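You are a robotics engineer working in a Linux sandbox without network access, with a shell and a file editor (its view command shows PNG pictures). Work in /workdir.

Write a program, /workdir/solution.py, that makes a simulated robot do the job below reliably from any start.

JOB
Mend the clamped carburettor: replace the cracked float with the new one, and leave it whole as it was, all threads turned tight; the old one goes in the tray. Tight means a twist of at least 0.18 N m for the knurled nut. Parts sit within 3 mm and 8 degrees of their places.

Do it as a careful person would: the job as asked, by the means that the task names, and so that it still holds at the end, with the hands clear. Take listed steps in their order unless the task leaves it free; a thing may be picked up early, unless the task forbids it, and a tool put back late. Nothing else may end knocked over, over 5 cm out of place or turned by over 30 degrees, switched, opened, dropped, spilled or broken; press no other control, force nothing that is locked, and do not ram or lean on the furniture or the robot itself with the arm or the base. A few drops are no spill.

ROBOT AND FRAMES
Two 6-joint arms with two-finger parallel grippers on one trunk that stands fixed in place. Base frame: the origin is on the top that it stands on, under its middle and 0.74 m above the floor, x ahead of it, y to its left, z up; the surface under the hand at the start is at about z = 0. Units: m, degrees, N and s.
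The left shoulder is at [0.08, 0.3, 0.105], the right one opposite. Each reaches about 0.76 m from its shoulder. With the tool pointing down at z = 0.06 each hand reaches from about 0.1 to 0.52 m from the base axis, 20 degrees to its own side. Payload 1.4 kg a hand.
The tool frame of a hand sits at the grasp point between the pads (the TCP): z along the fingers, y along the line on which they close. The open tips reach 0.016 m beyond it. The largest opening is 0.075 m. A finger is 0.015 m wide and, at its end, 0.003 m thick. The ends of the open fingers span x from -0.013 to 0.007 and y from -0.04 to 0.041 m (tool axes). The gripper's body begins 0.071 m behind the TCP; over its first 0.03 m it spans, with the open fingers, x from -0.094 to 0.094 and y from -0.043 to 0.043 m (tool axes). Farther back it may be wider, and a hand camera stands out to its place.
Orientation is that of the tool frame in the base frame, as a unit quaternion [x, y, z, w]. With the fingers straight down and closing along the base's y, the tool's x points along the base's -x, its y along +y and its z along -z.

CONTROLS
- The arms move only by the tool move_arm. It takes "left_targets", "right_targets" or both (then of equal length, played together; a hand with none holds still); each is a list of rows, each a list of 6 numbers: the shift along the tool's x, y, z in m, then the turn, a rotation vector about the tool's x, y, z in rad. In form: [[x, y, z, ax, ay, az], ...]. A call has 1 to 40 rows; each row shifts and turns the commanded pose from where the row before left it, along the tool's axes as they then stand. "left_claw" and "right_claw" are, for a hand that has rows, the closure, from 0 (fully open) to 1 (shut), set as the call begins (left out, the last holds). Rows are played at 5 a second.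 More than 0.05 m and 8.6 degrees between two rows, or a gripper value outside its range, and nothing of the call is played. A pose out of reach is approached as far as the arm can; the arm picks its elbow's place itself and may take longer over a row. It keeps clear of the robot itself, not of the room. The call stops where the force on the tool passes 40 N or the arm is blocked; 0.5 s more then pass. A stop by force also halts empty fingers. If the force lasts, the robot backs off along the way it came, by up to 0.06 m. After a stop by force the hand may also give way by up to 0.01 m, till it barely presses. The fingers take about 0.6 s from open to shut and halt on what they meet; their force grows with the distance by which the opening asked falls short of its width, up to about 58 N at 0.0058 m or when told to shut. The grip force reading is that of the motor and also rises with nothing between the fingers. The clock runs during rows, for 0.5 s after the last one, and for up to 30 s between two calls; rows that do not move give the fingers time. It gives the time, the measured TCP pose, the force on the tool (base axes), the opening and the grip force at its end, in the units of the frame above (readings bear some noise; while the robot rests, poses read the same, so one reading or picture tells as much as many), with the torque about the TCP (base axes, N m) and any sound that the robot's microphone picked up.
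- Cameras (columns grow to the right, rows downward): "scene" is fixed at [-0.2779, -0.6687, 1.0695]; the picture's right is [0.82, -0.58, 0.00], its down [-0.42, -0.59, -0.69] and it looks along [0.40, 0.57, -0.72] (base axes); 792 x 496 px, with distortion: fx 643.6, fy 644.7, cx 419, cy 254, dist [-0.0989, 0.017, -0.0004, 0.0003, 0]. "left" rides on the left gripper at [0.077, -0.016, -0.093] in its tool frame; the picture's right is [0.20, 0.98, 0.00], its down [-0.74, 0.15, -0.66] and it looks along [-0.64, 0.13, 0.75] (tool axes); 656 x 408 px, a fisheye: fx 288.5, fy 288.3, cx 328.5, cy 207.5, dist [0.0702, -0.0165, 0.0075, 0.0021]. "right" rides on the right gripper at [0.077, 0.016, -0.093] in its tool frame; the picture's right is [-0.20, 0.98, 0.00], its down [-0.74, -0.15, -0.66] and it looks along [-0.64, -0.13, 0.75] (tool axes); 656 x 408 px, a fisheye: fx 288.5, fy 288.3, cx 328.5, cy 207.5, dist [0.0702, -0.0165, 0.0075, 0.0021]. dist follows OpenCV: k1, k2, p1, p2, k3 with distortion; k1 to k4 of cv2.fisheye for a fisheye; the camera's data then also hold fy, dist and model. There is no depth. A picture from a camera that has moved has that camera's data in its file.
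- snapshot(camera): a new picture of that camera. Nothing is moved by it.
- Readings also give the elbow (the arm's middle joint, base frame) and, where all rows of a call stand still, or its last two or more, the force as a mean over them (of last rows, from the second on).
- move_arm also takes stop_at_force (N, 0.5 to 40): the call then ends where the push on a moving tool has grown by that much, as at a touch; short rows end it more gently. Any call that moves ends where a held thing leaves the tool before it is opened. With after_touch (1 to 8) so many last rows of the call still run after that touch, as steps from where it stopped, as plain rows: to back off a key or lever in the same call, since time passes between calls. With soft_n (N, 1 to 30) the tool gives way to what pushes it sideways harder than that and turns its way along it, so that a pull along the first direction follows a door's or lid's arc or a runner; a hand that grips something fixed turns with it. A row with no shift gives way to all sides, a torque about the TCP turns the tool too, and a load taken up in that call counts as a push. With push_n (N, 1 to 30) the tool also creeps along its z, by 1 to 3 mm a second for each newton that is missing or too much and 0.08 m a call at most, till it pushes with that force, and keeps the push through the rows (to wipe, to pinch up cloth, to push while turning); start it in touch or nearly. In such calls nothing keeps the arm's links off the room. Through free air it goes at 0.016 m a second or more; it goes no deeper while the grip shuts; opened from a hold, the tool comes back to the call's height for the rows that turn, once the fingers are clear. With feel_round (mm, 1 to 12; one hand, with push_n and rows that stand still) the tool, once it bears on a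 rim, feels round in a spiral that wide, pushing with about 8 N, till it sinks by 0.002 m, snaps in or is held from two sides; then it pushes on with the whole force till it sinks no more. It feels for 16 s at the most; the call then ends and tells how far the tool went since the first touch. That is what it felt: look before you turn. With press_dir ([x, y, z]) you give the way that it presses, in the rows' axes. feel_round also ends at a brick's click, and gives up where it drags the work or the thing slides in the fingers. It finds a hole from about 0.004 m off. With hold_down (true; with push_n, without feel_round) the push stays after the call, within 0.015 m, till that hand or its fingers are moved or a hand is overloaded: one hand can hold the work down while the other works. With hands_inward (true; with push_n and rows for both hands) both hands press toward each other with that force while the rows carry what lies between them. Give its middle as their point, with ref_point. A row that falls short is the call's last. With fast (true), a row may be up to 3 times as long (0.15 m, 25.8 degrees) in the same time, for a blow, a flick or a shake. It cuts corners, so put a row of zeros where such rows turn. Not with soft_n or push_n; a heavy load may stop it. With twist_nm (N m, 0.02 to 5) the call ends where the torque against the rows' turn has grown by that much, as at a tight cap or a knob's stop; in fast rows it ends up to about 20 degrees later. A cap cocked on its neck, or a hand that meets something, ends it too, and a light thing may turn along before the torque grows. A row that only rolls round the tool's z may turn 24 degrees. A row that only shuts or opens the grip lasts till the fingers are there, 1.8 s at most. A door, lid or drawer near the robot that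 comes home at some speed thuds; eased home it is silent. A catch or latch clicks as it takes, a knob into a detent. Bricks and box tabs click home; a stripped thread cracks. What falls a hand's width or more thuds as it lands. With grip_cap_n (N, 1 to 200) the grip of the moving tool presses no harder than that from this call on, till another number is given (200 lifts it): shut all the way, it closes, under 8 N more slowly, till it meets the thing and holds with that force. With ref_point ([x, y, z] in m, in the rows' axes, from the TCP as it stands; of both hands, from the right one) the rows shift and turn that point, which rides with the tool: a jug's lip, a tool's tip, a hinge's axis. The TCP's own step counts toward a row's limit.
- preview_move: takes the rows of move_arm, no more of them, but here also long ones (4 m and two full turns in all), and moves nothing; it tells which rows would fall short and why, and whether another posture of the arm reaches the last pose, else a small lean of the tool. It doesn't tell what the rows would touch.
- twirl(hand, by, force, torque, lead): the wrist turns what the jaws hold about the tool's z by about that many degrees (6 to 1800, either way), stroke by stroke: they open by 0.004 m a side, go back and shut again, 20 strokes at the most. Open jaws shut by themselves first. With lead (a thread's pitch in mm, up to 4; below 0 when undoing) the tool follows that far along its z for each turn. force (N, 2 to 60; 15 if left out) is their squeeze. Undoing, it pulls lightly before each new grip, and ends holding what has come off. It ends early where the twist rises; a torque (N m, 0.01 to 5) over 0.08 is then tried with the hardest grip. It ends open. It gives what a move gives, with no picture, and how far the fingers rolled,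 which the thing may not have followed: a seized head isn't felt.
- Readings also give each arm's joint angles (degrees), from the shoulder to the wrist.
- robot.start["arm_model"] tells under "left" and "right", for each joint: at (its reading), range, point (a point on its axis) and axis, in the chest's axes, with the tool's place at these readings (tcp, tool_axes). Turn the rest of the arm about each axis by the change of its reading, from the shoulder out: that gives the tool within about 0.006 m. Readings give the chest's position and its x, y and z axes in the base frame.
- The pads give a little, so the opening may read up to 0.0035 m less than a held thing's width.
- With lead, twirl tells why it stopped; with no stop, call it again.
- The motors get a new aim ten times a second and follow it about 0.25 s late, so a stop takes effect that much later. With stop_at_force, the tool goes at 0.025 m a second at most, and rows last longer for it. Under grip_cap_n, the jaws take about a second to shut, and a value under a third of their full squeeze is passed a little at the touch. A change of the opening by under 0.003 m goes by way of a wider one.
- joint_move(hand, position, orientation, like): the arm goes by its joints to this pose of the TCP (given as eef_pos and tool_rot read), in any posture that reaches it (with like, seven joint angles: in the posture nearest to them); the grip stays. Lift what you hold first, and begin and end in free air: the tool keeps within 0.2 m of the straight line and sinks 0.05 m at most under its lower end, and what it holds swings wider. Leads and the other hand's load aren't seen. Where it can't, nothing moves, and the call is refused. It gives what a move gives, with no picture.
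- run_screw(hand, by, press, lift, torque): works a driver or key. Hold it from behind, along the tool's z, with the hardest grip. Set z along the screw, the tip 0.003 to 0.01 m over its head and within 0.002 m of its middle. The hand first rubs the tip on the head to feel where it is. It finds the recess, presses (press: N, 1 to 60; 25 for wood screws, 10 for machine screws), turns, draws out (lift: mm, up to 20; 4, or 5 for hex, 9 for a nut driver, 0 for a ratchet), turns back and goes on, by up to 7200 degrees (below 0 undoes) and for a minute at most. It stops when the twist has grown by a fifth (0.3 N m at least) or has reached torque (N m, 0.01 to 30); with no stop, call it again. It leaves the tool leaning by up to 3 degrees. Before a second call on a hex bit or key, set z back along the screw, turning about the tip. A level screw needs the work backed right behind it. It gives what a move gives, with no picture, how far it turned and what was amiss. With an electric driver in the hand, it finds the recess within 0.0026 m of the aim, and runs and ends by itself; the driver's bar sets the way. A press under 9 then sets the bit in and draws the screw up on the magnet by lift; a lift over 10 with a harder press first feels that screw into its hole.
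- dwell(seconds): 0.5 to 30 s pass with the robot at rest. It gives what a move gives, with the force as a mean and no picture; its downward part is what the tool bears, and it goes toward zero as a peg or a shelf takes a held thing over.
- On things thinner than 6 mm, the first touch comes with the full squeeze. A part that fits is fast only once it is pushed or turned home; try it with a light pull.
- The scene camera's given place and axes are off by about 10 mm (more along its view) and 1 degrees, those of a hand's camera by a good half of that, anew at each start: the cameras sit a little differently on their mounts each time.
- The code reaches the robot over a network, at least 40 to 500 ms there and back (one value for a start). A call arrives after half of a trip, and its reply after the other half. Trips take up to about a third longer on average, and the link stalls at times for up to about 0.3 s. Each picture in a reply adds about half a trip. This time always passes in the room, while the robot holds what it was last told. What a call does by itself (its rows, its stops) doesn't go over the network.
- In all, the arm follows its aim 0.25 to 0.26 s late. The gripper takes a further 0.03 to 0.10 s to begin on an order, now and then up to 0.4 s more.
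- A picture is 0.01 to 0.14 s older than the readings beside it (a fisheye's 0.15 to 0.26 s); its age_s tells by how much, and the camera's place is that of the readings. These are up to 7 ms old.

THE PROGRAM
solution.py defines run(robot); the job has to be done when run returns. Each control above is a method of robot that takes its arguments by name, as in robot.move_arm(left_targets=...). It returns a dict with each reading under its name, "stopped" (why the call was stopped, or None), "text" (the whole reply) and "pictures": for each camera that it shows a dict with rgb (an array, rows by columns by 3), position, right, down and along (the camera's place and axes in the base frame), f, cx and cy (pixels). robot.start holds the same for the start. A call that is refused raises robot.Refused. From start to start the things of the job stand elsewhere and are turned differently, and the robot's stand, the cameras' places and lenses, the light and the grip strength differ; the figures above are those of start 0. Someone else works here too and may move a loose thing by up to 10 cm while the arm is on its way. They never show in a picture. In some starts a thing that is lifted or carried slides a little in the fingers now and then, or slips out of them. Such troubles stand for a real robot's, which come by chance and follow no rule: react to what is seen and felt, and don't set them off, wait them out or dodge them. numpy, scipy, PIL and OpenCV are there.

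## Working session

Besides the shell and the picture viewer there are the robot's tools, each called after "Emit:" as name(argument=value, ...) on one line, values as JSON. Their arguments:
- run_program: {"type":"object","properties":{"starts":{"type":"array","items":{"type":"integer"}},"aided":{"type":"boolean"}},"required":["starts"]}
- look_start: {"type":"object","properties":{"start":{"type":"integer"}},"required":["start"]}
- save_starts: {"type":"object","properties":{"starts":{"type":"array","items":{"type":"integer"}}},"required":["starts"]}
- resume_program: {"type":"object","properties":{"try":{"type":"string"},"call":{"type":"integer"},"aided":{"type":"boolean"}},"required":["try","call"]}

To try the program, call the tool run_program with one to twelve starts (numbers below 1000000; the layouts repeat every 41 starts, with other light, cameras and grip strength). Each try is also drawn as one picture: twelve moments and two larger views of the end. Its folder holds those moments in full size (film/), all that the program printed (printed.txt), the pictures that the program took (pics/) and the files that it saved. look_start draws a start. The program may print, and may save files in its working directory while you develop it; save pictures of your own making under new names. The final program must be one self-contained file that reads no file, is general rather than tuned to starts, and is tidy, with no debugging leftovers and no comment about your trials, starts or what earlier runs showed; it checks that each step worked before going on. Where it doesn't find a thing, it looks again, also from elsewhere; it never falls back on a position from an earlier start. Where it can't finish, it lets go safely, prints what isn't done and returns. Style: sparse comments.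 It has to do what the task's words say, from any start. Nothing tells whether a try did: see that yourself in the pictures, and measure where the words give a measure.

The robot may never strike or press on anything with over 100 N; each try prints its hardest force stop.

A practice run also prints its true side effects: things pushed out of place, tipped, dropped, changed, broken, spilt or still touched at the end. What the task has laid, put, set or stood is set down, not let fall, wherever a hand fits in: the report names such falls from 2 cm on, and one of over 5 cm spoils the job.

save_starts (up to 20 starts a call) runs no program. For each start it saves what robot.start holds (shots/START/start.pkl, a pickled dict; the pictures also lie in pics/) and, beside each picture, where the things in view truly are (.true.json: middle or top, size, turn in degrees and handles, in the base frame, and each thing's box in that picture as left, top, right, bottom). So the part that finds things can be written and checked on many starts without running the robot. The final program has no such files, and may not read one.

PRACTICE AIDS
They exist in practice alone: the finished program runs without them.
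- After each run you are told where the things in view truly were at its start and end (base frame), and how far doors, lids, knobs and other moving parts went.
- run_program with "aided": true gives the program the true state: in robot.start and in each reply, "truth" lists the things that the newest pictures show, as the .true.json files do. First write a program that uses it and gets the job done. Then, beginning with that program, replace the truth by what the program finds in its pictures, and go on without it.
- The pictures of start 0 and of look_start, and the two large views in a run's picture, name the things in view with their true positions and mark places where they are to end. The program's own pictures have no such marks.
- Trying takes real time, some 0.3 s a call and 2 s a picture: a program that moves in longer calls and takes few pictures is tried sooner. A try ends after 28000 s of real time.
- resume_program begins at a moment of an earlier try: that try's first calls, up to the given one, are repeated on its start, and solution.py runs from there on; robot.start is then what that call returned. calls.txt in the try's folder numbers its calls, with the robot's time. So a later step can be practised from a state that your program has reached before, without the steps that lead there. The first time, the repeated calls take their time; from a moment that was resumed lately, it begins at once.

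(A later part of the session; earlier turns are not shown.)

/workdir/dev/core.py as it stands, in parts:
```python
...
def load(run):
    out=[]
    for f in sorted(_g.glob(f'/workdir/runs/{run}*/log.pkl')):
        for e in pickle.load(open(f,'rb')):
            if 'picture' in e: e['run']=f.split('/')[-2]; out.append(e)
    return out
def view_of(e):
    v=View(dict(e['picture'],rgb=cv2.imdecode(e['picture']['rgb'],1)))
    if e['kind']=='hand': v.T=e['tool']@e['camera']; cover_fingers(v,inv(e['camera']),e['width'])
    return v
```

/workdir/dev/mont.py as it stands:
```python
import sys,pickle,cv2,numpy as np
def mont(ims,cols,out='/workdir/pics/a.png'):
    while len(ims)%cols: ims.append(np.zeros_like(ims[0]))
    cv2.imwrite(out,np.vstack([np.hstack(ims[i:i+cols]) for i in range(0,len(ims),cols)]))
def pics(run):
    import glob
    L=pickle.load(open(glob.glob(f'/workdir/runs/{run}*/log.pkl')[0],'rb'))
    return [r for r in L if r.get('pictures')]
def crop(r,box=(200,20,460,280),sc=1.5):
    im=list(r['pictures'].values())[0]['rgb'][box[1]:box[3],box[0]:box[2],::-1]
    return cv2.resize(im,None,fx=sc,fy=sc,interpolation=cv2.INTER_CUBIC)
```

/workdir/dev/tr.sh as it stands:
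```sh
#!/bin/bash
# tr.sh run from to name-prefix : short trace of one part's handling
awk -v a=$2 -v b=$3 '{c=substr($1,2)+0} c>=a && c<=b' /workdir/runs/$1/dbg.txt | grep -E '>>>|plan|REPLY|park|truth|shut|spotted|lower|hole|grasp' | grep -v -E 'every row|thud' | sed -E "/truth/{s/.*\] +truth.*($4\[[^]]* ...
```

```bash
cd /workdir; cat src/g_job.py src/h_job.py
```

```text
# ---------------------------------------------------------------- handling

SQUEEZE = 40
TILT = 38 * DEG
SQUARE = 12 * DEG


def quarters(pitch):
    """By how many quarter turns a load of this pitch is off upright once a tilting hand has laid it down."""
    return np.sign(pitch) * np.ceil(max(abs(pitch) - TILT - 24 * DEG, 0) / (np.pi / 2))


def grasp_pose(part, where, yaw, tilt):
    """Tool pose with the pads well over the middle of a part, and the fingertips clear of its floor."""
    T = down((0, 0), 0, yaw, tilt)
    T = backed(shifted(T, part.centre(where)), 5 * MM)
    floor = apply(where, part.solid)[:, 2].min()
    lowest = max(floor + 3 * MM, GASKET + 7 * MM if floor > GASKET / 2 else -1)
    return shifted(T, UP * max(0, lowest - apply(T, TIP_CORNERS)[:, 2].min()))


def clear_of(part, where, goal, gap):
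    """A grasp pose drawn back till the fingertips are a gap away from the part."""
    return backed(goal, TIP + gap - apply(inv(goal) @ where, part.solid)[:, 2].min())


class Handler(Bench):
    """Taking parts up and setting them down."""

    def holding(self, arm, xy, z, yaw):
        """Tool pose that holds the load upright, with its underside at a place."""
        return upright(xy, z, yaw) @ inv(arm.grip)

    def resting(self, arm, xy, floor, yaw):
        """Tool pose that lays the load on a floor, as near to upright as the hand can tilt it."""
        T = down((0, 0), 0, yaw, np.clip(arm.pitch - quarters(arm.pitch) * np.pi / 2, -TILT, TILT))
        lowest = apply(T, np.vstack([apply(arm.grip, arm.load.solid), TIP_CORNERS]))[:, 2].min()
        return shifted(T, [*(xy - arm.load.centre(T @ arm.grip)[:2]), floor - lowest])

    def carb_stance(self, arm):
        return self.stance(arm, self.carb[:2, 3])

    def carb_arms(self):
        """The arms that can work on the carburettor, the nearer one first; only that one can turn all the way round."""
        near = self.nearest(self.carb[:2, 3])
        return [near] + [arm for arm in self.arms if arm is not near and self.carb_stance(arm)[0] < 1.5]

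    def table_arms(self, xy, part=None, slack=0):
        """The arms that can work at a place on the bench, the better one first."""
        strains = {arm: self.stance(arm, xy, part)[0] + 100 * arm.barred(xy) for arm in self.arms}
        ranked = sorted(self.arms, key=lambda arm: strains[arm] + 10 * dist(xy, arm.chain.base))
        return [arm for arm in ranked if strains[arm] <= max(1.5, strains[ranked[0]]) + slack]

    def inspect(self, arm, part, yaw):
        """Look from above at the part on top of the carburettor; if it is not there, it has fallen."""
        xy = self.carb[:2, 3]
        for turn in (0, -np.sign(wrap(yaw - arm.chain.bearing(xy)) or 1) * 40 * DEG):
            self.travel(arm, down(xy, HIGH, yaw + turn))
            if self.gauge(self.sight(arm), part):
                return self.travel(arm, down(xy, HIGH, yaw)) if turn else None
        self.mounted.pop().lose(xy)
        raise Setback(f'the {part.name} is not seen on the carburettor')

    def grasp(self, arm, part, where, goal):
        """Come down over a part that lies at a true pose, and close on it."""
        above, near = clear_of(part, where, goal, 4 * MM), backed(goal, 8 * MM)
        arm.follow(line(arm.tool, above, 0.012) + line(above, near, 6 * MM), opening=part.opening)
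        dbg('near', part.name, 'miss', (arm.tool - near)[:3, 3] * 1000)
        arm.follow(line(near, shifted(goal, 0.5 * np.clip((near - arm.tool)[:3, 3], -5 * MM, 5 * MM)), 4 * MM))
        if arm.tool[2, 3] < goal[2, 3] - 3 * MM:
            arm.glide(goal, 2 * MM)
        dbg('grasp', part.name, 'miss', (arm.tool - goal)[:3, 3] * 1000, arm.force)
        if arm.tool[2, 3] - goal[2, 3] > 10 * MM or not arm.shut(part, SQUEEZE):
            arm.snags.append(goal)
            arm.release()
            arm.glide(backed(above, 0.015), 0.012, free=False)
            raise Setback(f'the fingers missed the {part.name}')
        arm.hold(part, where)

    def take_off(self, arm, part):
        yaw = self.carb_stance(arm)[1]
        self.inspect(arm, part, yaw)
        xy = self.carb[:2, 3]
        where = upright(xy, part.seat + part.lift)
        self.grasp(arm, part, where, grasp_pose(part, where, yaw, 0))
        self.mounted.pop()
        arm.glide(self.holding(arm, xy, STUD_TOP + 0.014, yaw), 5 * MM)
        self.sight(arm)

    def plan_grasp(self, arm, part, where):
        """The best grasp across a part's round side; a part laid down here is taken so that it can be tipped up."""
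        axis, options = where[:3, 2], []
        yaws = arm.chain.bearing(part.place) + np.arange(-105, 106, 15) * DEG
        if abs(axis[2]) < 0.95:
            yaws = np.arctan2(axis[1], axis[0]) + np.array([0, np.pi])
        for yaw, tilt, aside in product(yaws, (0, -20 * DEG, 20 * DEG, -TILT, TILT), (0, -8 * MM, 8 * MM)):
            goal = grasp_pose(part, where, yaw, tilt) @ pose(None, [0, aside, 0])
            pitch = wrap(leaning(axis, yaw) + tilt)
            cost = 5 * (abs(quarters(pitch)) + (abs(pitch) > SQUARE)) + abs(tilt) / TILT + abs(aside) / (4 * MM)
            cost += 6 * (abs(tilt) == TILT and part.axis is None) + 0.5 * (abs(wrap(yaw - heading(arm.tool))) > 10 * DEG)
            strain = self.strain(arm, [goal, backed(goal, 0.04)], part)
            if strain < 24:
                options.append((cost + strain, goal))
        for _, goal in sorted(options, key=lambda option: option[0])[:30]:
            above = clear_of(part, where, goal, 0.025)
            if arm.reaches(self.routes(arm, arm.tool, above)[0] + line(above, goal, 0.02)):
                return goal
        arm.bars.append(part.place)
        if min(other.barred(part.place) for other in self.arms) > 1:
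            raise GiveUp(f'the {part.name} lies where no hand can get at it')
        raise Setback(f'the {arm.side} hand cannot get at the {part.name}')

    def pick(self, arm, part):
        if arm.sighting is None:
            self.travel(arm, self.vantage(arm, self.carb[:2, 3]))
            self.sight(arm)
        self.travel(arm, self.vantage(arm, part.place, 0))
        where = self.scan(arm, part, part.place, 0.13)
        if where is None:
            self.seek(part)
            raise Setback(f'the {part.name} was not where it had been')
        part.place = part.centre(where)[:2]
        if arm not in self.table_arms(part.place, part, 3):
            raise Setback(f'the {part.name} is out of the {arm.side} hand\'s reach')
        goal = self.plan_grasp(arm, part, where)
        for _ in range(3):
            dbg('plan', part.name, heading(goal) / DEG, leaning(-goal[:3, 2], heading(goal)) / -DEG, where[:3, 2])
            self.travel(arm, clear_of(part, where, goal, 0.025))
            where = self.scan(arm, part, part.place, 0.03, where)
            if where is None:
                part.duds.append(part.place)
                raise Setback(f'the {part.name} has been moved')
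            part.place, before = part.centre(where)[:2], goal
            goal = self.plan_grasp(arm, part, where)
            if np.linalg.norm(difference(before, goal)[3:]) < 18 * DEG:
                self.grasp(arm, part, where, goal)
                part.fallen = where[2, 2] < 0.95 or abs(arm.pitch) > SQUARE
                if self.on_carb(goal[:3, 3]):
                    arm.glide(shifted(arm.tool, UP * max(HIGH - arm.tool[2, 3], 0.01)), 5 * MM)
                return
        raise Setback(f'it is not clear how the {part.name} lies')

    def lower(self, arm, goal):
        """Lower the load till it stands; False if something holds it up well above the goal."""
        poses = line(arm.tool, shifted(goal, UP * 0.012), 0.015)
        for depth in (-9 * MM, -16 * MM, -23 * MM):
            arm.follow(poses + line(poses[-1] if poses else arm.tool, shifted(goal, UP * depth), 3 * MM), free=False)
            height, poses = arm.tool[2, 3] - goal[2, 3], []
            dbg('lower', depth, 'height', height * 1000, arm.force)
            if height - depth > (3 * MM if arm.force[2] > 3 else 7 * MM):
                break
        short = arm.short
        arm.relax()
        return height < 0.015 and not short

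    def park(self, arm, arms):
        """Set the load down on the bench within reach of these arms, or where there is room to tip it up."""
        part, tipped = arm.load, abs(arm.pitch) > SQUARE
        for _ in range(4):
            if tipped:
                xy = self.free_spot(part, [arm], (-TILT, TILT))
                yaw = arm.chain.bearing(xy) + np.pi / 2 * (1 if wrap(heading(arm.tool) - arm.chain.bearing(xy)) > 0 else -1)
                zones = [(xy + offset * pointing(yaw)[:2], 0.04) for offset in (0, -0.1, 0.1)]
            else:
                xy = self.free_spot(part, arms)
                yaw, zones = self.stance(arm, xy, part)[1], [(xy, part.radius + 0.018)]
            dbg('park', part.name, xy, yaw / DEG, 'pitch', arm.pitch / DEG)
            self.travel(arm, down(xy, HIGH, arm.chain.bearing(xy) if tipped else yaw))
            view = self.cover_fixtures(arm.look())
            self.check_grip(arm, view)
            if all(self.bare(view, *zone) for zone in zones):
                break
            self.taken.append(xy)
        goal = self.resting(arm, xy, 0, yaw)
        if tipped:
            self.travel(arm, shifted(goal, UP * 0.06))
        if not self.lower(arm, goal):
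            self.taken.append(xy)
            raise Setback(f'something lies where the {part.name} was to stand')
        part.place, part.axis = part.centre(arm.carried)[:2], pointing(yaw, quarters(arm.pitch) * np.pi / 2)
        arm.release()
        if tipped:
            arm.glide(backed(arm.tool, 0.045), 0.01, free=False)

    def obtain(self, part, arms):
        """Get a part square into the hand of one of these arms, by way of the bench if need be."""
        for _ in range(14):
            arm = next((arm for arm in self.arms if arm.load is part), None)
            if arm in arms and not part.fallen:
                return arm
            if arm:
                self.park(arm, [arm, arms[0]])
                continue
            if part.place is None and part not in self.mounted:
                self.seek(part)
            able = self.carb_arms() if part in self.mounted else self.table_arms(part.place, part)
            arm = next((arm for arm in able if arm in arms), able[0])
            (self.take_off if part in self.mounted else self.pick)(arm, part)
        raise GiveUp(f'the {part.name} cannot be got hold of')

    def align(self, arm, z, yaw):
        """Bring the load over the stud from a little higher up; gives the point that was aimed at."""
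        xy = self.carb[:2, 3]
        aim = xy.copy()
        for again in (True, True, False):
            high = self.holding(arm, aim, z + 8 * MM, yaw)
            arm.follow(line(arm.tool, high, 4 * MM) + line(high, self.holding(arm, aim, z, yaw), 2.7 * MM))
            miss = arm.carried[:2, 3] - xy
            dbg('align', miss * 1000, (arm.carried[2, 3] - z) * 1000)
            if np.linalg.norm(miss) < 1.1 * MM or not again:
                return aim
            aim -= 0.4 * miss

    def circle(self, arm, z, yaw):
        """Feel for the hole in a spiral, bearing lightly on the stud."""
        turns = np.linspace(0, 1, 25)[1:]
        ring = (1 + 3.5 * turns) * MM * np.exp(6j * np.pi * turns)
        points = self.carb[:2, 3] + np.r_[np.c_[ring.real, ring.imag], np.zeros((2, 2))]
        arm.follow([self.holding(arm, xy, z, yaw) for xy in points], free=False)

    def put_on(self, part, entry):
        """Slide a part down over the stud; entry is its height where its hole meets the stud's top."""
        arm = self.obtain(part, self.carb_arms())
        xy, yaw = self.carb[:2, 3], self.carb_stance(arm)[1]
        self.travel(arm, self.holding(arm, xy, STUD_TOP + 0.014, yaw))
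        self.sight(arm)
        if entry < STUD_TOP - 0.01:
            arm.glide(self.holding(arm, xy, entry + 0.02, yaw))
            self.sight(arm)
        aim = self.align(arm, entry + 5 * MM, yaw)
        arm.glide(self.holding(arm, aim, entry - 9 * MM, yaw), 2.5 * MM, free=False)
        dbg('entry', (arm.carried[:3, 3] - [*xy, 0]) * 1000, arm.force)
        if arm.carried[2, 3] > entry - 4.5 * MM:
            self.circle(arm, entry - 9 * MM, yaw)
            dbg('circled', (arm.carried[:3, 3] - [*xy, 0]) * 1000, arm.force)
        if arm.carried[2, 3] < entry - 4.5 * MM:
            arm.glide(self.holding(arm, xy, part.seat - 6 * MM, yaw), 4 * MM, free=False)
        dbg('seat', (arm.carried[:3, 3] - [*xy, 0]) * 1000, arm.force)
        if arm.carried[2, 3] > part.seat + 4 * MM:
            raise Setback(f'the {part.name} does not go down over the stud')
        arm.relax()
        arm.release()
        part.lift = 0.0
        self.mounted.append(part)


# ---------------------------------------------------------------- the job

LIGHT, HARD = 20, 45
STROKE = 200 * DEG
ADVANCE = 1 * MM * STROKE / (2 * np.pi)
THREAD = 6 * MM
NUT_GAP = 0.043
NUT_GRIP = 0.121
TWIST = 0.34


class Job(Handler):

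    def __init__(self, robot):
        super().__init__(robot)
        self.idle_twists, self.false_starts = [0.06], 0

    def reach_nut(self, arm, turn):
        """Measure the nut's height, and bring the open fingers round it."""
        yaw = arm.chain.bearing(self.carb[:2, 3]) + turn
        self.inspect(arm, self.nut, yaw)
        arm.glide(down(self.carb[:2, 3], NUT_GRIP + MM, yaw), 4 * MM, opening=NUT_GAP)

    def pinch_nut(self, arm, squeeze):
        if not arm.shut(self.nut, squeeze):
            raise Setback('the fingers missed the nut')

    def strokes(self, arm, way, squeezes, **options):
        """Turn the nut (way +1 screws it on); after each stroke, yields whether it went all the way."""
        nut = self.nut
        for squeeze in squeezes:
            self.pinch_nut(arm, squeeze)
            sag = np.clip(NUT_GRIP - arm.tool[2, 3], -3 * MM, 3 * MM)
            start = shifted(arm.command, UP * 0.6 * sag)
            whole = arm.roll(way * STROKE, **options)
            dbg('stroke', way, 'lift', nut.lift * 1000, 'sag', sag * 1000, arm.force, arm.torque, (arm.tool - self.carb)[:2, 3] * 1000)
            if arm.width < 2 * nut.radius - 6 * MM:
                raise Setback('the nut has left the fingers')
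            nut.lift = np.clip(nut.lift - way * ADVANCE, 0, THREAD)
            yield whole
            back = [rolled(start, way * STROKE * share) for share in (1, 1, 1, 0.5, 0, 0)]
            if arm.astray or not arm.play(back, opening=NUT_GAP):
                raise Setback('the hand was held up at the nut')

    def comes_up(self, arm):
        """Pull lightly on the nut, and tell whether it follows."""
        z = arm.tool[2, 3]
        arm.glide(shifted(arm.tool, UP * 0.011), 3 * MM, free=False)
        dbg('pull', (arm.tool[2, 3] - z) * 1000, arm.force)
        return arm.tool[2, 3] - z > 3 * MM and arm.force[2] > -5

    def free_nut(self, arm):
        nut = self.nut
        self.reach_nut(arm, -STROKE / 2)
        for whole in self.strokes(arm, -1, [HARD] + [30] * 14):
            depth = arm.tool[2, 3] - nut.seat - nut.lift
            if whole and nut.lift > THREAD - 1.3 * ADVANCE and self.comes_up(arm):
                break
        else:
            raise Setback('the nut has not come off')
        arm.hold(self.mounted.pop(), arm.tool @ down((0, 0), depth, 0))
        arm.glide(shifted(arm.tool, UP * 0.012), 4 * MM, opening=0, grip_cap_n=SQUEEZE)
        self.sight(arm)

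    def start_nut(self, arm):
        """Set the nut on the stud and give it its first turn."""
        xy, nut = self.carb[:2, 3], self.nut
        yaw = arm.chain.bearing(xy) + STROKE / 2
        self.travel(arm, self.holding(arm, xy, STUD_TOP + 0.02, yaw))
        self.sight(arm)
        aim = self.align(arm, STUD_TOP + 5 * MM, yaw)
        arm.glide(self.holding(arm, aim, STUD_TOP - 6 * MM, yaw), 2.5 * MM, free=False)
        dbg('nut down', (arm.carried[:3, 3] - [*xy, 0]) * 1000, arm.force)
        arm.play([rolled(arm.command, STROKE * k / 20) for k in range(1, 21)], twist_nm=0.2)
        if self.comes_up(arm):
            self.false_starts += 1
            if self.false_starts % 2 == 0:
                nut.fallen = True
            raise Setback('the thread did not catch')
        arm.relax()
        arm.release()
        nut.lift = THREAD - ADVANCE
        self.mounted.append(nut)

    def run_down(self, arm):
        """Screw the nut on with a light grip, which slips before the thread can come to harm."""
        count = int(np.ceil(self.nut.lift / ADVANCE)) + 1
        for done, whole in enumerate(self.strokes(arm, 1, [LIGHT] * count, twist_nm=0.16), 1):
            if not whole or done == count:
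                return arm.release()
            if self.nut.lift > MM:
                self.idle_twists.append(arm.torque[2])

    def tighten(self, arm):
        """Turn on in small steps till three readings running show the twist, over what a free nut takes."""
        self.pinch_nut(arm, HARD)
        idle, turned, readings = max(np.median(self.idle_twists), 0.04), 0, []
        while len(readings) < 3:
            twist = arm.torque[2] - idle
            dbg('tighten', turned / DEG, twist, idle, (arm.chain.solve(arm.command, arm.q, limited=False) - arm.q)[5] / DEG)
            readings = readings + [twist] if np.mean(readings + [twist]) > TWIST else []
            step = 0 if readings else np.clip((TWIST - twist) / 0.03, 2, 6) * DEG
            turned += step
            if turned > 100 * DEG or not arm.roll(step):
                raise Setback('the nut has not come tight')
        arm.release()
        print(f'The nut took a twist of {np.mean(readings):.2f} N m.')

    def unscrew(self):
        arm = self.carb_arms()[0]
        if self.nut in self.mounted:
            self.free_nut(arm)
        self.park(self.obtain(self.nut, [arm]), [arm])

    def lift_cup(self):
        arms = self.carb_arms()[:1]
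        self.park(self.obtain(self.cup, arms), arms)

    def scrapped(self, arm):
        """Look whether the cracked float lies in the tray."""
        view = self.find_tray(arm)
        found = view and self.spot(view, self.old, self.tray[:2, 3], 0.045)
        return found is not None and self.in_tray(self.old.centre(found)[:2])

    def scrap(self):
        if self.tray is None:
            self.seek_tray()
        if self.old.place is not None and self.in_tray(self.old.place):
            arm = self.table_arms(self.tray[:2, 3], self.old)[0]
            self.travel(arm, self.vantage(arm, self.tray[:2, 3]))
            if self.scrapped(arm):
                return
        arm = self.obtain(self.old, self.table_arms(self.tray[:2, 3], self.old))
        for z in (0.13, 0.085, 0.085):
            xy = self.tray[:2, 3]
            if arm not in self.table_arms(xy, self.old, 3):
                raise Setback(f'the tray is out of the {arm.side} hand\'s reach')
            yaw = self.stance(arm, xy, self.old)[1]
            self.travel(arm, down(xy, z, yaw))
            if not self.find_tray(arm):
                self.seek_tray()
                raise Setback('the tray was not where it had been')
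            if z < 0.1 and dist(xy, self.tray[:3, 3]) < 0.02:
                break
        if not self.lower(arm, self.resting(arm, self.tray[:2, 3], self.tray[2, 3] + TRAY_FLOOR, yaw)):
            raise Setback('the float does not go into the tray')
        arm.release()
        self.old.place = arm.tool[:2, 3]
        arm.glide(down(xy, 0.11, yaw), 0.015)
        if not self.scrapped(arm):
            raise Setback('the cracked float is not seen in the tray')

    def fit(self, part, entry):
        if part not in self.mounted or part.lift > 3 * MM:
            self.put_on(part, entry)
        arm = self.nearest_hand()
        self.inspect(arm, part, self.carb_stance(arm)[1])
        if part.lift > 3 * MM:
            raise Setback(f'the {part.name} does not sit on its seat')

    def nearest_hand(self):
        return min(self.carb_arms(), key=lambda arm: dist(self.carb[:3, 3], arm.tool[:3, 3]))

    def fit_float(self):
        self.fit(self.new, STUD_TOP)

    def fit_cup(self):
        self.fit(self.cup, STUD_TOP - 0.0325)

    def screw_on(self):
        nut, arm = self.nut, self.carb_arms()[0]
        if nut not in self.mounted:
            self.start_nut(self.obtain(nut, [arm]))
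        self.reach_nut(arm, STROKE / 2)
        before = nut.lift
        self.run_down(arm)
        self.reach_nut(arm, 40 * DEG)
        if nut.lift > 1.5 * MM:
            if nut.lift > before - ADVANCE:
                self.free_nut(arm)
            raise Setback('the nut has not run down')
        self.tighten(arm)

    def check(self):
        """Look once more at the nut, and take the hands away."""
        arm = self.nearest_hand()
        for turn in TURNS[:3]:
            self.travel(arm, down(self.carb[:2, 3], HIGH, self.carb_stance(arm)[1] + turn))
            if self.gauge(self.sight(arm), self.nut) and self.nut.lift < 2.5 * MM:
                return self.withdraw(self.arms)
        raise GiveUp('the nut does not look seated')

    def take_stock(self):
        """Open the fingers where they are shut on no load. What slipped out near the carburettor may lie on it."""
        for arm in self.arms:
            part, arm.dropped = arm.dropped, None
            if part and dist(part.place, self.carb[:3, 3]) < 0.1:
                part.lose(self.carb[:3, 3])
            if arm.closed and not arm.load:
                arm.release()

    def abandon(self):
        """Set down what is held, and take the hands away."""
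        for arm in self.arms:
            if arm.load:
                self.park(arm, [arm])
        self.withdraw(self.arms)


STEPS = [('find the carburettor', Job.survey), ('unscrew the nut', Job.unscrew), ('lift off the cup', Job.lift_cup),
         ('put the cracked float in the tray', Job.scrap), ('fit the new float', Job.fit_float),
         ('fit the cup', Job.fit_cup), ('screw the nut tight', Job.screw_on), ('check the work', Job.check)]


def attempt(job, step):
    for _ in range(14):
        try:
            job.take_stock()
            return step(job)
        except (Setback, job.robot.Refused) as setback:
            print(f'Trying again: {setback}.')
    raise GiveUp('too many tries went wrong')


def run(robot):
    job = Job(robot)
    for done, (_, step) in enumerate(STEPS):
        try:
            attempt(job, step)
        except GiveUp as reason:
            print(f'Stopped: {reason}. Not done: ' + '; '.join(name for name, _ in STEPS[done:]) + '.')
            with suppress(GiveUp):
                attempt(job, Job.abandon)
            return
    print('Done.')
```

```bash
cd /workdir; cat dev/harness.py; cat dev/t29.py; cat dev/mkset.py; cat dev/t30.py; cat dev/t13.py
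```

```text
"""Development wrapper: logging, checkpoints."""
import sys, pickle, glob, os, time, traceback
sys.path.insert(0,'/workdir/dev')
import numpy as np
np.set_printoptions(precision=2,suppress=True,linewidth=170)
import built as B
KNOWN=('every row','time_s','left_','right_','left joints','right joints','taken','stops so far','chest','stopped','text','pictures','truth')
QUIET=False
class Proxy:
    slips=[]; near=9
    def __init__(s,robot,n=0):
        s.robot,s.start,s.Refused,s.n,s.t,s.truth,s.log=robot,robot.start,robot.Refused,n,robot.start.get('time_s',0),robot.start.get('truth'),[]
    def __getattr__(s,name):
        f=getattr(s.robot,name)
        def call(**kw):
            arm=s.slips and name=='move_arm' and [a for a in s.job.arms if a.load and a.side+'_targets' in kw and B.dist(a.tool[:3,3],s.job.carb[:3,3])<s.near]
            if arm:
                arm=arm[0]; key=arm.side+'_targets'; rows=kw[key]; k=s.slips[0]; m=len(rows) if s.near>1 else min(len(rows),12); s.slips[0]-=m
                if k<m:
                    slips,s.slips=s.slips[1:],[]
                    if k: call(**{**kw,key:rows[:k]})
                    call(**{key:rows[k:k+3],arm.side+'_claw':1-(arm.width+.012)/.075})
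                    r=call(**{key:[[0]*6],arm.side+'_claw':1}); s.slips=slips
                    B.dbg('#### INJECT',arm.load.name,np.array(r[arm.side+'_eef_pos'])*1000,'carb',s.job.carb[:2,3]*1000,'width',r[arm.side+'_width'])
                    return dict(r,stopped='injected')
            r=f(**kw); s.n+=1; s.t=r.get('time_s',s.t)
            if r.get('pictures'):
                s.picture=list(r['pictures'].values())[0]; s.truth=r.get('truth')
                if kw.get('camera')=='scene': s.log.append(dict(kind='scene',n=s.n,picture=s.picture,truth=s.truth))
            s.reply=r
            odd={k:v for k,v in r.items() if not k.startswith(KNOWN)}
            if odd or r.get('stopped'): B.dbg('REPLY',name,r.get('stopped'),odd,'widths',r.get('left_width'),r.get('right_width'))
            return r
        return call
def setup(proxy,state):
    out=open('dbg.txt','w',buffering=1)
    def dbg(*a): print('[%d %.0f]'%(proxy.n,proxy.t),*[round(float(x),3) if isinstance(x,(float,np.floating)) else x for x in a],file=out)
    def say(*a):
        dbg('>>>',*a)
        if not QUIET or 'again' not in str(a[0]): print('[%d]'%proxy.n,*a)
    B.print=say
    def dbg_view(arm,view):
        job=state['job']; fr=sys._getframe(2)
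        proxy.log.append(dict(kind='hand',n=proxy.n,caller=fr.f_code.co_name,caller2=fr.f_back.f_code.co_name,picture=proxy.picture,truth=proxy.truth,side=arm.side,tool=arm.tool,camera=arm.camera,width=arm.width,q=arm.q,offsets=arm.offsets,
            load=arm.load and arm.load.name,grip=arm.grip,carb=job.carb,leaflet=job.leaflet,mounted=[p.name for p in job.mounted],part=getattr(fr.f_locals.get('part'),'name',None),duds={p.name:list(p.duds) for p in job.parts},around=fr.f_locals.get('around'),half=fr.f_locals.get('half'),fallen={p.name:(p.fallen,p.axis) for p in job.parts},tray=job.tray,places={p.name:p.place for p in job.parts}))
        if proxy.truth: dbg('  truth',' '.join('%s%s%s'%(t['name'].split()[0][:5],np.round(np.array(t['centre'][:2]+t['foot_top_z'][:1])*1000).astype(int).tolist(),'T%d'%t['tilt'] if t['tilt']>1 else '') for t in proxy.truth if t['name'] in ('knurled nut','float cup','cracked float','new float','tray')))
    def dbg_follow(arm,Q,led,ok):
        state.setdefault('follows',[]).append(dict(n=proxy.n,side=arm.side,Q=np.array(Q),led=np.array(led),q=arm.q,ok=ok,force=arm.force,load=arm.load and arm.load.name))
    def dbg_held(job,arm):
        tr={t['name']:t for t in proxy.truth or []}
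        t=arm.load and tr.get({'nut':'knurled nut','cup':'float cup'}.get(arm.load.name,arm.load.name))
        if t and 'clamped carburettor' in tr:
            want=np.r_[np.array(t['centre'][:2])-tr['clamped carburettor']['centre'][:2],t['foot_top_z'][0]]
            err=B.apply(arm.carried,B.UP*arm.load.height/2)-B.UP*arm.load.height/2-job.carb[:3,3]-want
            dbg('  HELD ERR',arm.load.name,'tool axes',err@arm.tool[:3,:3]*1000)
    B.dbg,B.dbg_view,B.dbg_follow,B.dbg_held=dbg,dbg_view,dbg_follow,dbg_held
def save(job,proxy,k):
    job.robot=None
    for a in job.arms: a.robot=None
    pickle.dump((job,proxy.n,k),open(f'ck{k}.pkl','wb'))
    job.robot=proxy
    for a in job.arms: a.robot=proxy
    B.dbg('== checkpoint',k)
def run(robot,ck=None,extra=None,stop=99,inject=0,seed=0,gap=330,near=9,skip=()):
    state={}; proxy=Proxy(robot); setup(proxy,state); t0=time.time()
    try:
        if ck:
            job,proxy.n,first=pickle.load(open(glob.glob(f'/workdir/runs/{ck[0]}*/ck{ck[1]}.pkl')[0],'rb')); job.robot=proxy; job.__dict__.setdefault('leaflet_score',.6)
            for a in job.arms: a.robot=proxy; a.__dict__.setdefault('dropped',None)
            for p,f in zip(job.parts,B.make_parts()): f.place=p.place; f.lift=getattr(p,'lift',0.); f.fallen=getattr(p,'fallen',False); f.axis=getattr(p,'axis',None); f.duds=getattr(p,'duds',[]); p.__dict__.update(f.__dict__)
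        else: job,first=B.Job(proxy),0
        state['job']=proxy.job=job
        proxy.near=near
        if inject and not any(s in os.getcwd() for s in skip): proxy.slips=list(np.random.default_rng(seed+int(robot.start['pictures']['scene']['rgb'].sum())).integers(5,gap,inject))
        for k in range(first,min(stop,len(B.STEPS))):
            B.dbg('=====',B.STEPS[k][0],'real %.0f'%(time.time()-t0)); B.attempt(job,B.STEPS[k][1]); save(job,proxy,k+1)
        if extra: extra(job,proxy)
        B.print('FINISHED')
    except (B.GiveUp,B.Setback) as e: B.print('GAVE UP',e)
    except Exception: B.print(traceback.format_exc())
    finally:
        for e in proxy.log: e['picture']=dict(e['picture'],rgb=B.cv2.imencode('.png',np.ascontiguousarray(e['picture']['rgb']))[1])
        pickle.dump(proxy.log,open('log.pkl','wb')); pickle.dump(state.get('follows'),open('follows.pkl','wb')); print('real',time.time()-t0,'robot',proxy.t)
NAME={'nut':'knurled nut','cup':'float cup'}
def drops(count,seed=0,names=('nut','cup','nut','cup','new float')):
    "drop parts from a tilted hand at random places, and get them back"
    def test(job,proxy):
        rng=np.random.default_rng(seed+int(proxy.start['pictures']['scene']['rgb'].sum())); P={p.name:p for p in job.parts}; left=list(names)
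        def tr(part):
            t=[t for t in proxy.truth or [] if t['name']==NAME.get(part.name,part.name)]
            return t and (np.round(np.array(t[0]['centre'])*1000).astype(int).tolist(),t[0]['tilt'])
        for k in range(count):
            if not left: return
            part=P[left[rng.integers(len(left))]]; n0=t0=None
            try:
                arm=B.attempt(job,lambda job:job.obtain(part,job.arms))
                while True:
                    b=-np.sign(arm.chain.base[1])*rng.uniform(-55,80)*B.DEG; xy=arm.chain.base+rng.uniform(.16,.32)*B.pointing(b)[:2]
                    yaw=b+rng.uniform(-1.3,1.3); T=B.down(xy,.15,yaw,rng.choice([-1,1])*rng.uniform(20,50)*B.DEG)
                    if xy[0]<.27 and job.headroom(arm,T)>.03 and arm.lean(T)<.02 and job.gaps(np.array([[*xy,0.]]),[*job.arms,'carburettor']).min()>.03 and B.dist(xy,job.carb[:2,3])>.05: break
                try:
                    job.travel(arm,T); arm.load=None; part.lose(xy)
                    arm.play([B.rolled(arm.command,.3)],opening=.075)
                except B.Setback as e: B.dbg('real trouble',e)
                n0,t0=proxy.n,proxy.t; B.dbg('#### DROP',part.name,xy*1000)
                i0=len(proxy.log)
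                arm=B.attempt(job,lambda job:job.obtain(part,job.carb_arms()[:1]))
                job.travel(arm,B.shifted(arm.tool,B.UP*(.15-arm.tool[2,3]))); arm.look(); t=tr(part)
                res='OK' if t and (t[1]<15 or part.reversible and t[1]>165) else 'WRONG %s'%(t,)
                B.attempt(job,lambda job:job.park(job.obtain(part,job.arms),[arm]))
            except (B.GiveUp,B.Setback) as e:
                res='FAIL %s'%e; left=[n for n in left if n!=part.name]; part.place=None
                for a in job.arms:
                    if a.load: a.release()
            first=[t for e in proxy.log[i0:] for t in e['truth'] or [] if t['name']==NAME.get(part.name,part.name)] if n0 else []
            B.dbg('#### RESULT',part.name,first and (np.round(np.array(first[0]['centre'])*1000).astype(int).tolist(),first[0]['tilt']),'calls',n0,proxy.n,'secs',t0 and round(proxy.t-t0),res)
    return test
from core import *
import core,sys,time,collections
from t24 import bench,NAME
from multiprocessing import Pool
# t29.py fallen|perched|plain [filters]: replay of scan on logged pictures
def job(e):
    t=e['t']; c=np.array(t['centre']); b,P=bench(e); b.arms=[]; part=P[e['target']]; part.fallen=e['mode']!='plain'; part.duds=[]; v=view_of(e)
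    vis=v.shows(v.pixels(inv(v.T),c+lathe((part.radius*1000,0)))).mean()
    log=[]; core.dbg=lambda *a: log.append(a)
    class A: tool=e['tool']; look=lambda:v
    close=e['tool'][2,3]<.11 and dist(c,e['tool'][:3,3])<.06
    t0=time.time()
    if e['mode']=='plain': T=b.scan(A,part,e['around'],e['half']); close=e['half']<.05
    else: T=b.scan(A,part,c[:2]+[.004,-.003] if close else e['tool'][:2,3],.03 if close else .18)
    val=[a[2] for a in log if a[0]=='spotted'] or [max([a[-1] for a in log if a[0]=='perched'] or [0])]
    return dict(run=e['run'],n=e['n'],part=part.name,tilt=t['tilt'],vis=vis,close=close,inside=np.abs(c[:2]-e['tool'][:2,3]).max()<(.19 if c[2]<.05 else .05),T=T,err=T is not None and dist(part.centre(T),c),got=T is not None and angle(T[:3,2],UP)/DEG,
        val=val[0],time=time.time()-t0,log=log,c=c,dz=T is not None and (part.centre(T)[2]-c[2])*1000)
def show(r):
    d=abs(r['got']-r['tilt']); d=min(d,abs(180-r['got']-r['tilt'])) if 'float' in r['part'] else d
    verdict=('miss' if r['inside'] and r['vis']>.6 else 'none') if r['T'] is None else 'FALSE' if r['err']>.035 else 'pose' if d>14 else 'ok'
    return verdict,'%s %s:%d %s T%d got %d vis %.2f %s val %.2f %.0fs'%(verdict,r['run'],r['n'],r['part'],r['tilt'],r['got'],r['vis'],'close' if r['close'] else '',r['val'],r['time'])
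if __name__=='__main__':
    mode=sys.argv[1]; seen=set(); E=[]
    if mode=='plain':
        S=[]
        for e in sum([load(r) for r in sys.argv[2:]],[]):
            if e['kind']=='hand' and e['caller']=='scan' and e.get('half') and not e['fallen'][e['part']][0]:
                t=[t for t in e['truth'] if t['name']==NAME.get(e['part'],e['part'])]
                if t: S.append(dict(e,target=e['part'],t=t[0]))
    else: S=[e for e in pickle.load(open('/tmp/fallen.pkl','rb')) if len(sys.argv)<3 or any(a in '%s:%d:'%(e['run'],e['n']) for a in sys.argv[2:])]
    for e in S:
        c=np.array(e['t']['centre']); key=(e['run'],e['target'],tuple((c*200).round()),tuple((e['tool'][:3,3]*30).round()))
        if key in seen or (c[2]>.05)!=(mode=='perched') or (mode=='perched' and dist(c,e['tool'][:3,3])>.06) or dist(c,e['tool'][:3,3])>.3 and len(E)%3: continue
        seen.add(key); E.append(dict(e,mode=mode))
    print(mode,len(E),flush=True)
    R=Pool(2).map(job,E,1); pickle.dump(R,open(f'/tmp/R_{mode}.pkl','wb'))
    print(collections.Counter(show(r)[0] for r in R),'ok values',np.percentile([r['val'] for r in R if show(r)[0]=='ok'],[0,5,25,50]),'time',np.percentile([r['time'] for r in R],[50,100]))
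    for r in R:
        if show(r)[0] not in('ok','none'): print(show(r)[1])
from core import *
import sys,collections
NAME={'nut':'knurled nut','cup':'float cup','cracked float':'cracked float','new float':'new float'}
out=[]
for r in sys.argv[1:]:
  for e in load(r):
    if e['kind']!='hand' or not e['truth'] or e['carb'] is None: continue
    tr={t['name']:t for t in e['truth']}
    for p,n in NAME.items():
        t=tr.get(n)
        if not t or e['load']==p or p in e['mounted']: continue
        if e.get('fallen',{}).get(p,(False,))[0] or t['tilt']>5:
            out.append(dict(e,target=p,t=t))
pickle.dump(out,open('/tmp/fallen.pkl','wb'))
c=collections.Counter((e['run'],e['target'],tuple(np.round(np.array(e['t']['centre'])*200).astype(int)*5),int(round(e['t']['tilt']/10)*10)) for e in out)
for k,v in c.items(): print(k[0],k[1],[int(x) for x in k[2]],k[3],v)
print(len(out))
from core import *
import core,sys
from t24 import bench
S=pickle.load(open('/tmp/fallen.pkl','rb'))
core.dbg=lambda *a: a[0]=="hole" and print(*a)
ims=[]
for a in sys.argv[1:]:
    run,n,p=a.split(":"); e=[e for e in S if e["run"]==run and e["n"]==int(n) and e["target"].startswith(p)][0]
    b,P=bench(e); part=P[e['target']]; part.fallen=True; v=view_of(e); c=np.array(e['t']['centre']); t=e['t']['tilt']
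    H=part.strays(v,grid(c[:2],.014,.014),.014)
    fits=list(part.fits(v,H[0][1]))
    f=fits[0] if t<45 else fits[1] if t>135 else best(fits[2:])
    part.top(v,v.T@f.T); uv=fitpts(f); print(a,part.name,t,round(H[0][0],2),round(f.support,2),np.array(f.shares),part.centre(v.T@f.T)*1000,(v.T@f.T)[:3,2],c*1000,np.array([part.merit(g) for g in fits]))
    sc=int(np.clip(250/np.ptp(uv,axis=0).max(),2,8))
    ims.append(np.vstack([around(draw(v,[],sc),uv,sc,160),around(draw(v,[(uv,(0,0,255))],sc),uv,sc,160)]))
rows=[np.hstack((ims[i:i+5]+[ims[0]*0]*5)[:5]) for i in range(0,len(ims),5)]
cv2.imwrite('/tmp/m.png',np.vstack(rows))
from core import *
import sys
# t13.py run:call ... -> montage of raw pictures
ims=[]
for a in sys.argv[1:]:
    run,n=a.split(':'); L=[e for e in load(run+'*' if False else run) if e['run'].endswith(run.split('_')[1]) and e['n']==int(n)]
    v=view_of(L[0]); im=draw(v,[],1); im=cv2.resize(im,(656,408)); cv2.putText(im,a,(5,20),0,.6,(0,0,255),2); ims.append(im)
while len(ims)%2: ims.append(ims[0]*0)
cv2.imwrite('/tmp/m.png',np.vstack([np.hstack(ims[i:i+2]) for i in range(0,len(ims),2)]))
```

```bash
cd /workdir; dev/tr.sh 030_start77 300 520 knurl 150 | head -120
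```

```text
  true knurl[119, -23, 0]
[304 1135] spotted cup 0.51 False
[307 1152] spotted cup 0.51 False
[310 1170] >>> the carburettor has been moved.
[313 1172] spotted nut 0.958 [130.07 -14.74   4.46]
[314 1172] plan nut 76.209 0.0 [ 0.   -0.01  1.  ]
[317 1176] spotted nut 0.912 [126.3  -18.23   4.37]
[320 1181] grasp nut miss [0.21 0.18 1.46] [-0.2 -2.3  0.4]
[321 1183] shut nut 0.025
  true knurl[170, -397, 0]T180
[328 1200] spotted nut 0.674 [ 168.49 -413.11   11.03]
[328 1200] hole 0.212 0.959
[329 1200] plan nut -31.144 -20.0 [-0.   -0.01 -1.  ]
[332 1206] spotted nut 0.986 [ 162.18 -409.38    7.96]
[332 1206] hole 0.202 0.982
[333 1206] plan nut 13.103 0.0 [-0.   -0.01 -1.  ]
[336 1213] spotted nut 0.879 [ 165.08 -410.44    8.88]
[336 1213] hole 0.518 0.852
[339 1219] grasp nut miss [ 0.1  -0.34  0.38] [ 0.  -1.3 -1.2]
[340 1221] shut nut 0.025
[340 1221] park nut [ 0.24 -0.36] 71.622 pitch 179.488
  true knurl[242, -349, 132]T178
[343 1227] park nut [ 0.2  -0.42] 49.446 pitch 179.488
  true knurl[204, -408, 133]T178
[346 1231] park nut [ 0.26 -0.42] -120.922 pitch 179.707
  true knurl[264, -408, 132]T178
[349 1234] park nut [ 0.3  -0.34] -99.416 pitch 179.784
  true knurl[297, -326, 134]T177
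[355 1246] lower -0.009 height -5.511 [-0.5  0.   1.8]
[356 1248] lower -0.016 height -6.122 [-0.9 -0.7  7.9]
  true knurl[300, -329, 0]T180
[362 1258] spotted nut 0.946 [ 300.76 -345.17    7.11]
[362 1258] hole 0.283 0.938
[363 1258] plan nut -40.58 38.0 [ 0.01 -0.   -1.  ]
[366 1265] spotted nut 0.903 [ 299.13 -335.68   11.36]
[366 1265] hole 0.256 0.441
[369 1272] grasp nut miss [-0.49 -0.14  0.98] [-0.5 -0.6 -0.9]
[370 1274] shut nut 0.025
[370 1274] park nut [ 0.28 -0.04] -40.215 pitch -143.355
  true knurl[269, -42, 125]T146
[373 1280] park nut [ 0.26 -0.3 ] 90.057 pitch -143.966
  true knurl[251, -291, 124]T144
[376 1285] park nut [ 0.3  -0.26] -80.491 pitch -144.081
  true knurl[287, -253, 125]T144
[379 1288] park nut [ 0.18 -0.36] 63.511 pitch -143.992
  true knurl[175, -346, 120]T145
[385 1302] lower -0.009 height -2.438 [-0.9  0.2  0.9]
[386 1304] lower -0.016 height -3.283 [-0.4 -0.4  4.3]
  true knurl[178, -358, -5]T90
[392 1314] spotted nut 0.65 [ 176.71 -379.61   -3.66]
[393 1314] plan nut -119.088 -38.0 [-0.49 -0.87  0.03]
[396 1323] spotted nut 0.58 False
[396 1323] >>> the nut has been moved.
[399 1330] spotted nut 0.58 False
[403 1336] spotted nut 0.58 False
[406 1346] spotted nut 0.58 False
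[409 1357] spotted nut 0.58 False
[412 1364] spotted nut 0.58 False
[415 1374] spotted nut 0.58 False
[418 1384] spotted nut 0.58 False
[423 1399] spotted nut 0.58 False
[426 1406] spotted nut 0.58 False
[429 1414] spotted nut 0.58 False
[434 1428] spotted nut 0.58 False
[437 1436] spotted nut 0.605 [258.1  147.59  24.53]
[437 1436] >>> the nut was not where it had been.
[440 1445] >>> the carburettor has been moved.
[443 1448] spotted nut 0.58 False
[449 1462] spotted nut 0.58 False
[452 1468] spotted nut 0.58 False
[455 1477] spotted nut 0.58 False
[458 1487] spotted nut 0.58 False
[461 1496] spotted nut 0.58 False
[464 1505] spotted nut 0.58 False
[469 1520] spotted nut 0.58 False
[472 1528] spotted nut 0.58 False
[475 1535] spotted nut 0.58 False
[480 1548] spotted nut 0.58 False
[483 1558] spotted nut 0.58 False
[486 1568] spotted nut 0.58 False
[491 1583] spotted nut 0.58 False
[494 1590] spotted nut 0.58 False
[497 1598] spotted nut 0.67 [245.52  -2.01  17.8 ]
[497 1598] hole 1.041 0.994
[497 1598] >>> the nut was not where it had been.
[502 1617] spotted nut 0.58 False
[508 1630] spotted nut 0.58 False
[511 1639] spotted nut 0.667 [238.06  -7.16  21.66]
[511 1639] hole 0.782 0.882
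[511 1639] >>> the nut was not where it had been.
[516 1657] spotted nut 0.58 False
```

```bash
cd /workdir; cat dev/core.py dev/t24.py dev/ed.py; grep -n -E 'sight|carb |offsets' runs/030_start77/dbg.txt | awk -F'[][ ]' '$2>=300 && $2<=313 || $2>=437 && $2<=441' | cut -c1-200; ls runs | tail -40 | tr '\n' ' '
```

```text
import glob as _g
for _f in sorted(_g.glob('/workdir/src/[a-z]_*.py')): exec(compile(open(_f).read(),_f,'exec'))
import pickle, json
np.set_printoptions(precision=2,suppress=True,linewidth=170)
def dbg(*a): print(*a)
def read(r,h): return pose(Rotation.from_quat(r[h+'_tool_rot']).as_matrix(),r[h+'_eef_pos'])
def draw(v,items,sc=2,gamma=.8):
    im=cv2.resize((255*(v.rgb[:,:,::-1]/255.)**gamma).astype(np.uint8),None,fx=sc,fy=sc,interpolation=cv2.INTER_CUBIC)
    for uv,col in items:
        for u in uv: cv2.circle(im,tuple(np.round((u+.5)*sc-.5).astype(int)),1,col,-1)
    return im
def fitpts(f): return np.vstack([f.view.pixels(f.T,e[0]) for e in f.visible()])
def around(im,uv,sc,half):
    c=((uv.min(0)+uv.max(0))/2*sc).astype(int); im=cv2.copyMakeBorder(im,half,half,half,half,0)
    c=np.clip(c,0,[im.shape[1]-2*half,im.shape[0]-2*half])
    return im[c[1]:c[1]+2*half,c[0]:c[0]+2*half].copy()
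from mont import mont, pics, crop
def dbg_view(*a): pass
dbg_follow=dbg_held=dbg_view
def load(run):
    out=[]
    for f in sorted(_g.glob(f'/workdir/runs/{run}*/log.pkl')):
        for e in pickle.load(open(f,'rb')):
            if 'picture' in e: e['run']=f.split('/')[-2]; out.append(e)
    return out
def view_of(e):
    v=View(dict(e['picture'],rgb=cv2.imdecode(e['picture']['rgb'],1)))
    if e['kind']=='hand': v.T=e['tool']@e['camera']; cover_fingers(v,inv(e['camera']),e['width'])
    return v
from core import *
import sys
# replay spot on logged pictures: t24.py run:call[:part] ...
class B_(Bench):
    def __init__(s): pass
def bench(e):
    b=B_(); b.parts=make_parts(); P={p.name:p for p in b.parts}; b.carb,b.leaflet,b.tray=e['carb'],e['leaflet'],e.get('tray'); b.mounted=[P[n] for n in e['mounted']]
    for n,p in P.items(): p.place=e.get('places',{}).get(n); p.fallen,p.axis=e.get('fallen',{}).get(n,(False,None)); p.duds=e.get('duds',{}).get(n,[])
    return b,P
NAME={'nut':'knurled nut','cup':'float cup'}
def replay(e):
    b,P=bench(e); part=P[e['part']]; v=view_of(e)
    class A: tool=e['tool']; look=lambda:v
    T=b.scan(A,part,e['around'] if e.get('around') is not None else part.place,e.get('half') or .03)
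    t=[t for t in e['truth'] or [] if t['name']==NAME.get(part.name,part.name)]
    return v,part,T,t and t[0]
if __name__=='__main__':
    ims=[]
    for a in sys.argv[1:]:
        run,n=a.split(':'); e=[e for e in load(run) if e['run']==run and e['n']==int(n)][0]
        v,part,T,t=replay(e); print(a,part.name,T is not None and (part.centre(T)*1000,T[:3,2]),t)
        items=[] if T is None else [(np.vstack([v.pixels(inv(v.T)@T,m[0]) for m in part.model(v,inv(v.T)@T)]),(0,0,255))]
        im=draw(v,items,1); cv2.putText(im,a,(5,20),0,.6,(0,0,255),2); ims.append(im)
    while len(ims)%2: ims.append(ims[0]*0)
    cv2.imwrite('/tmp/m.png',np.vstack([np.hstack(ims[i:i+2]) for i in range(0,len(ims),2)]))
def sub(f,a,b):
    f='/workdir/src/'+f; s=open(f).read(); assert s.count(a)==1,(f,s.count(a),a); open(f,'w').write(s.replace(a,b))
def cut(f,a,b,new):
    "replace from marker a up to (not including) marker b"
    f='/workdir/src/'+f; s=open(f).read(); assert s.count(a)==1,(f,s.count(a),a); i=s.index(a); j=s.index(b,i+1) if b else len(s); open(f,'w').write(s[:i]+new+s[j:])
2804:[310 1170] carb fit 1 0.52 [0.52 0.07 0.7 ] 191
2805:[310 1170] sight right off by [-6.27 -3.09  8.19]
2806:[310 1170] carb [209.74 129.66] 133.534 [ 0.    1.1   0.39 -1.4   3.5   0.06]
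2807:[310 1170] offsets [ 0.    1.1   0.39 -1.4   3.5   0.06]
3330:[440 1445] carb fit 1 0.9 [0.82 0.99 0.88] 297
3331:[440 1445] sight left off by [-6.56  3.18 -0.68]
3332:[440 1445] carb [201.65 133.15] 45.649 [0.   0.49 0.17 2.8  1.09 0.06]
3333:[440 1445] offsets [0.   0.49 0.17 2.8  1.09 0.06]
024_start49 024_start50 024_start51 025_start10 025_start35 025_start43 025_start52 025_start53 025_start54 025_start55 025_start56 025_start57 025_start58 025_start59 025_start62 026_start10 026_start35 026_start43 026_start51 026_start53 026_start57 026_start58 026_start59 026_start62 027_start63 027_start64 027_start65 027_start66 027_start67 027_start68 027_start69 027_start71 027_start72 027_start73 027_start74 028_start65 029_start0 030_start76 030_start77 030_start78 
```

```bash
cd /workdir/dev; cat > t36.py <<'E'
from core import *
import sys
L=[e for e in load('030') if e['kind']=='scene' and e['run'].endswith(sys.argv[1])]
print([e['n'] for e in L])
a,b=view_of(L[0]).rgb,view_of(L[int(sys.argv[2])]).rgb
d=np.linalg.norm(cv2.GaussianBlur(a,(0,0),1)-cv2.GaussianBlur(b,(0,0),1),axis=2)
print(np.percentile(d,[50,90,99]))
im=np.vstack([np.hstack([a,b]),np.hstack([np.dstack([np.clip(d*4,0,255)]*3),a*0])])
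cv2.imwrite('/tmp/m.png',im[...,::-1])
for t in L[int(sys.argv[2])]['truth']: print(t['name'],np.round(t['centre'],3),t['tilt'])
E
python t36.py 78 3
```

```text
[5, 223, 269, 363, 457, 551, 748, 763, 775, 791, 812, 833, 858, 879, 900, 921]
[  0.97  10.56 145.35]
clamped carburettor [0.14 0.11 0.05] 0
new float [ 0.23 -0.01  0.01] 0
float cup [0.25 0.29 0.03] 90
knurled nut [0.17 0.43 0.01] 0
cracked float [0.14 0.11 0.08] 0[ WARN:0@0.441] global loadsave.cpp:1063 imwrite_ Unsupported depth image for selected encoder is fallbacked to CV_8U.
Traceback (most recent call last):
  File "/workdir/dev/t36.py", line 10, in <module>
    for t in L[int(sys.argv[2])]['truth']: print(t['name'],np.round(t['centre'],3),t['tilt'])
                                                                    ~^^^^^^^^^^
KeyError: 'centre'
```

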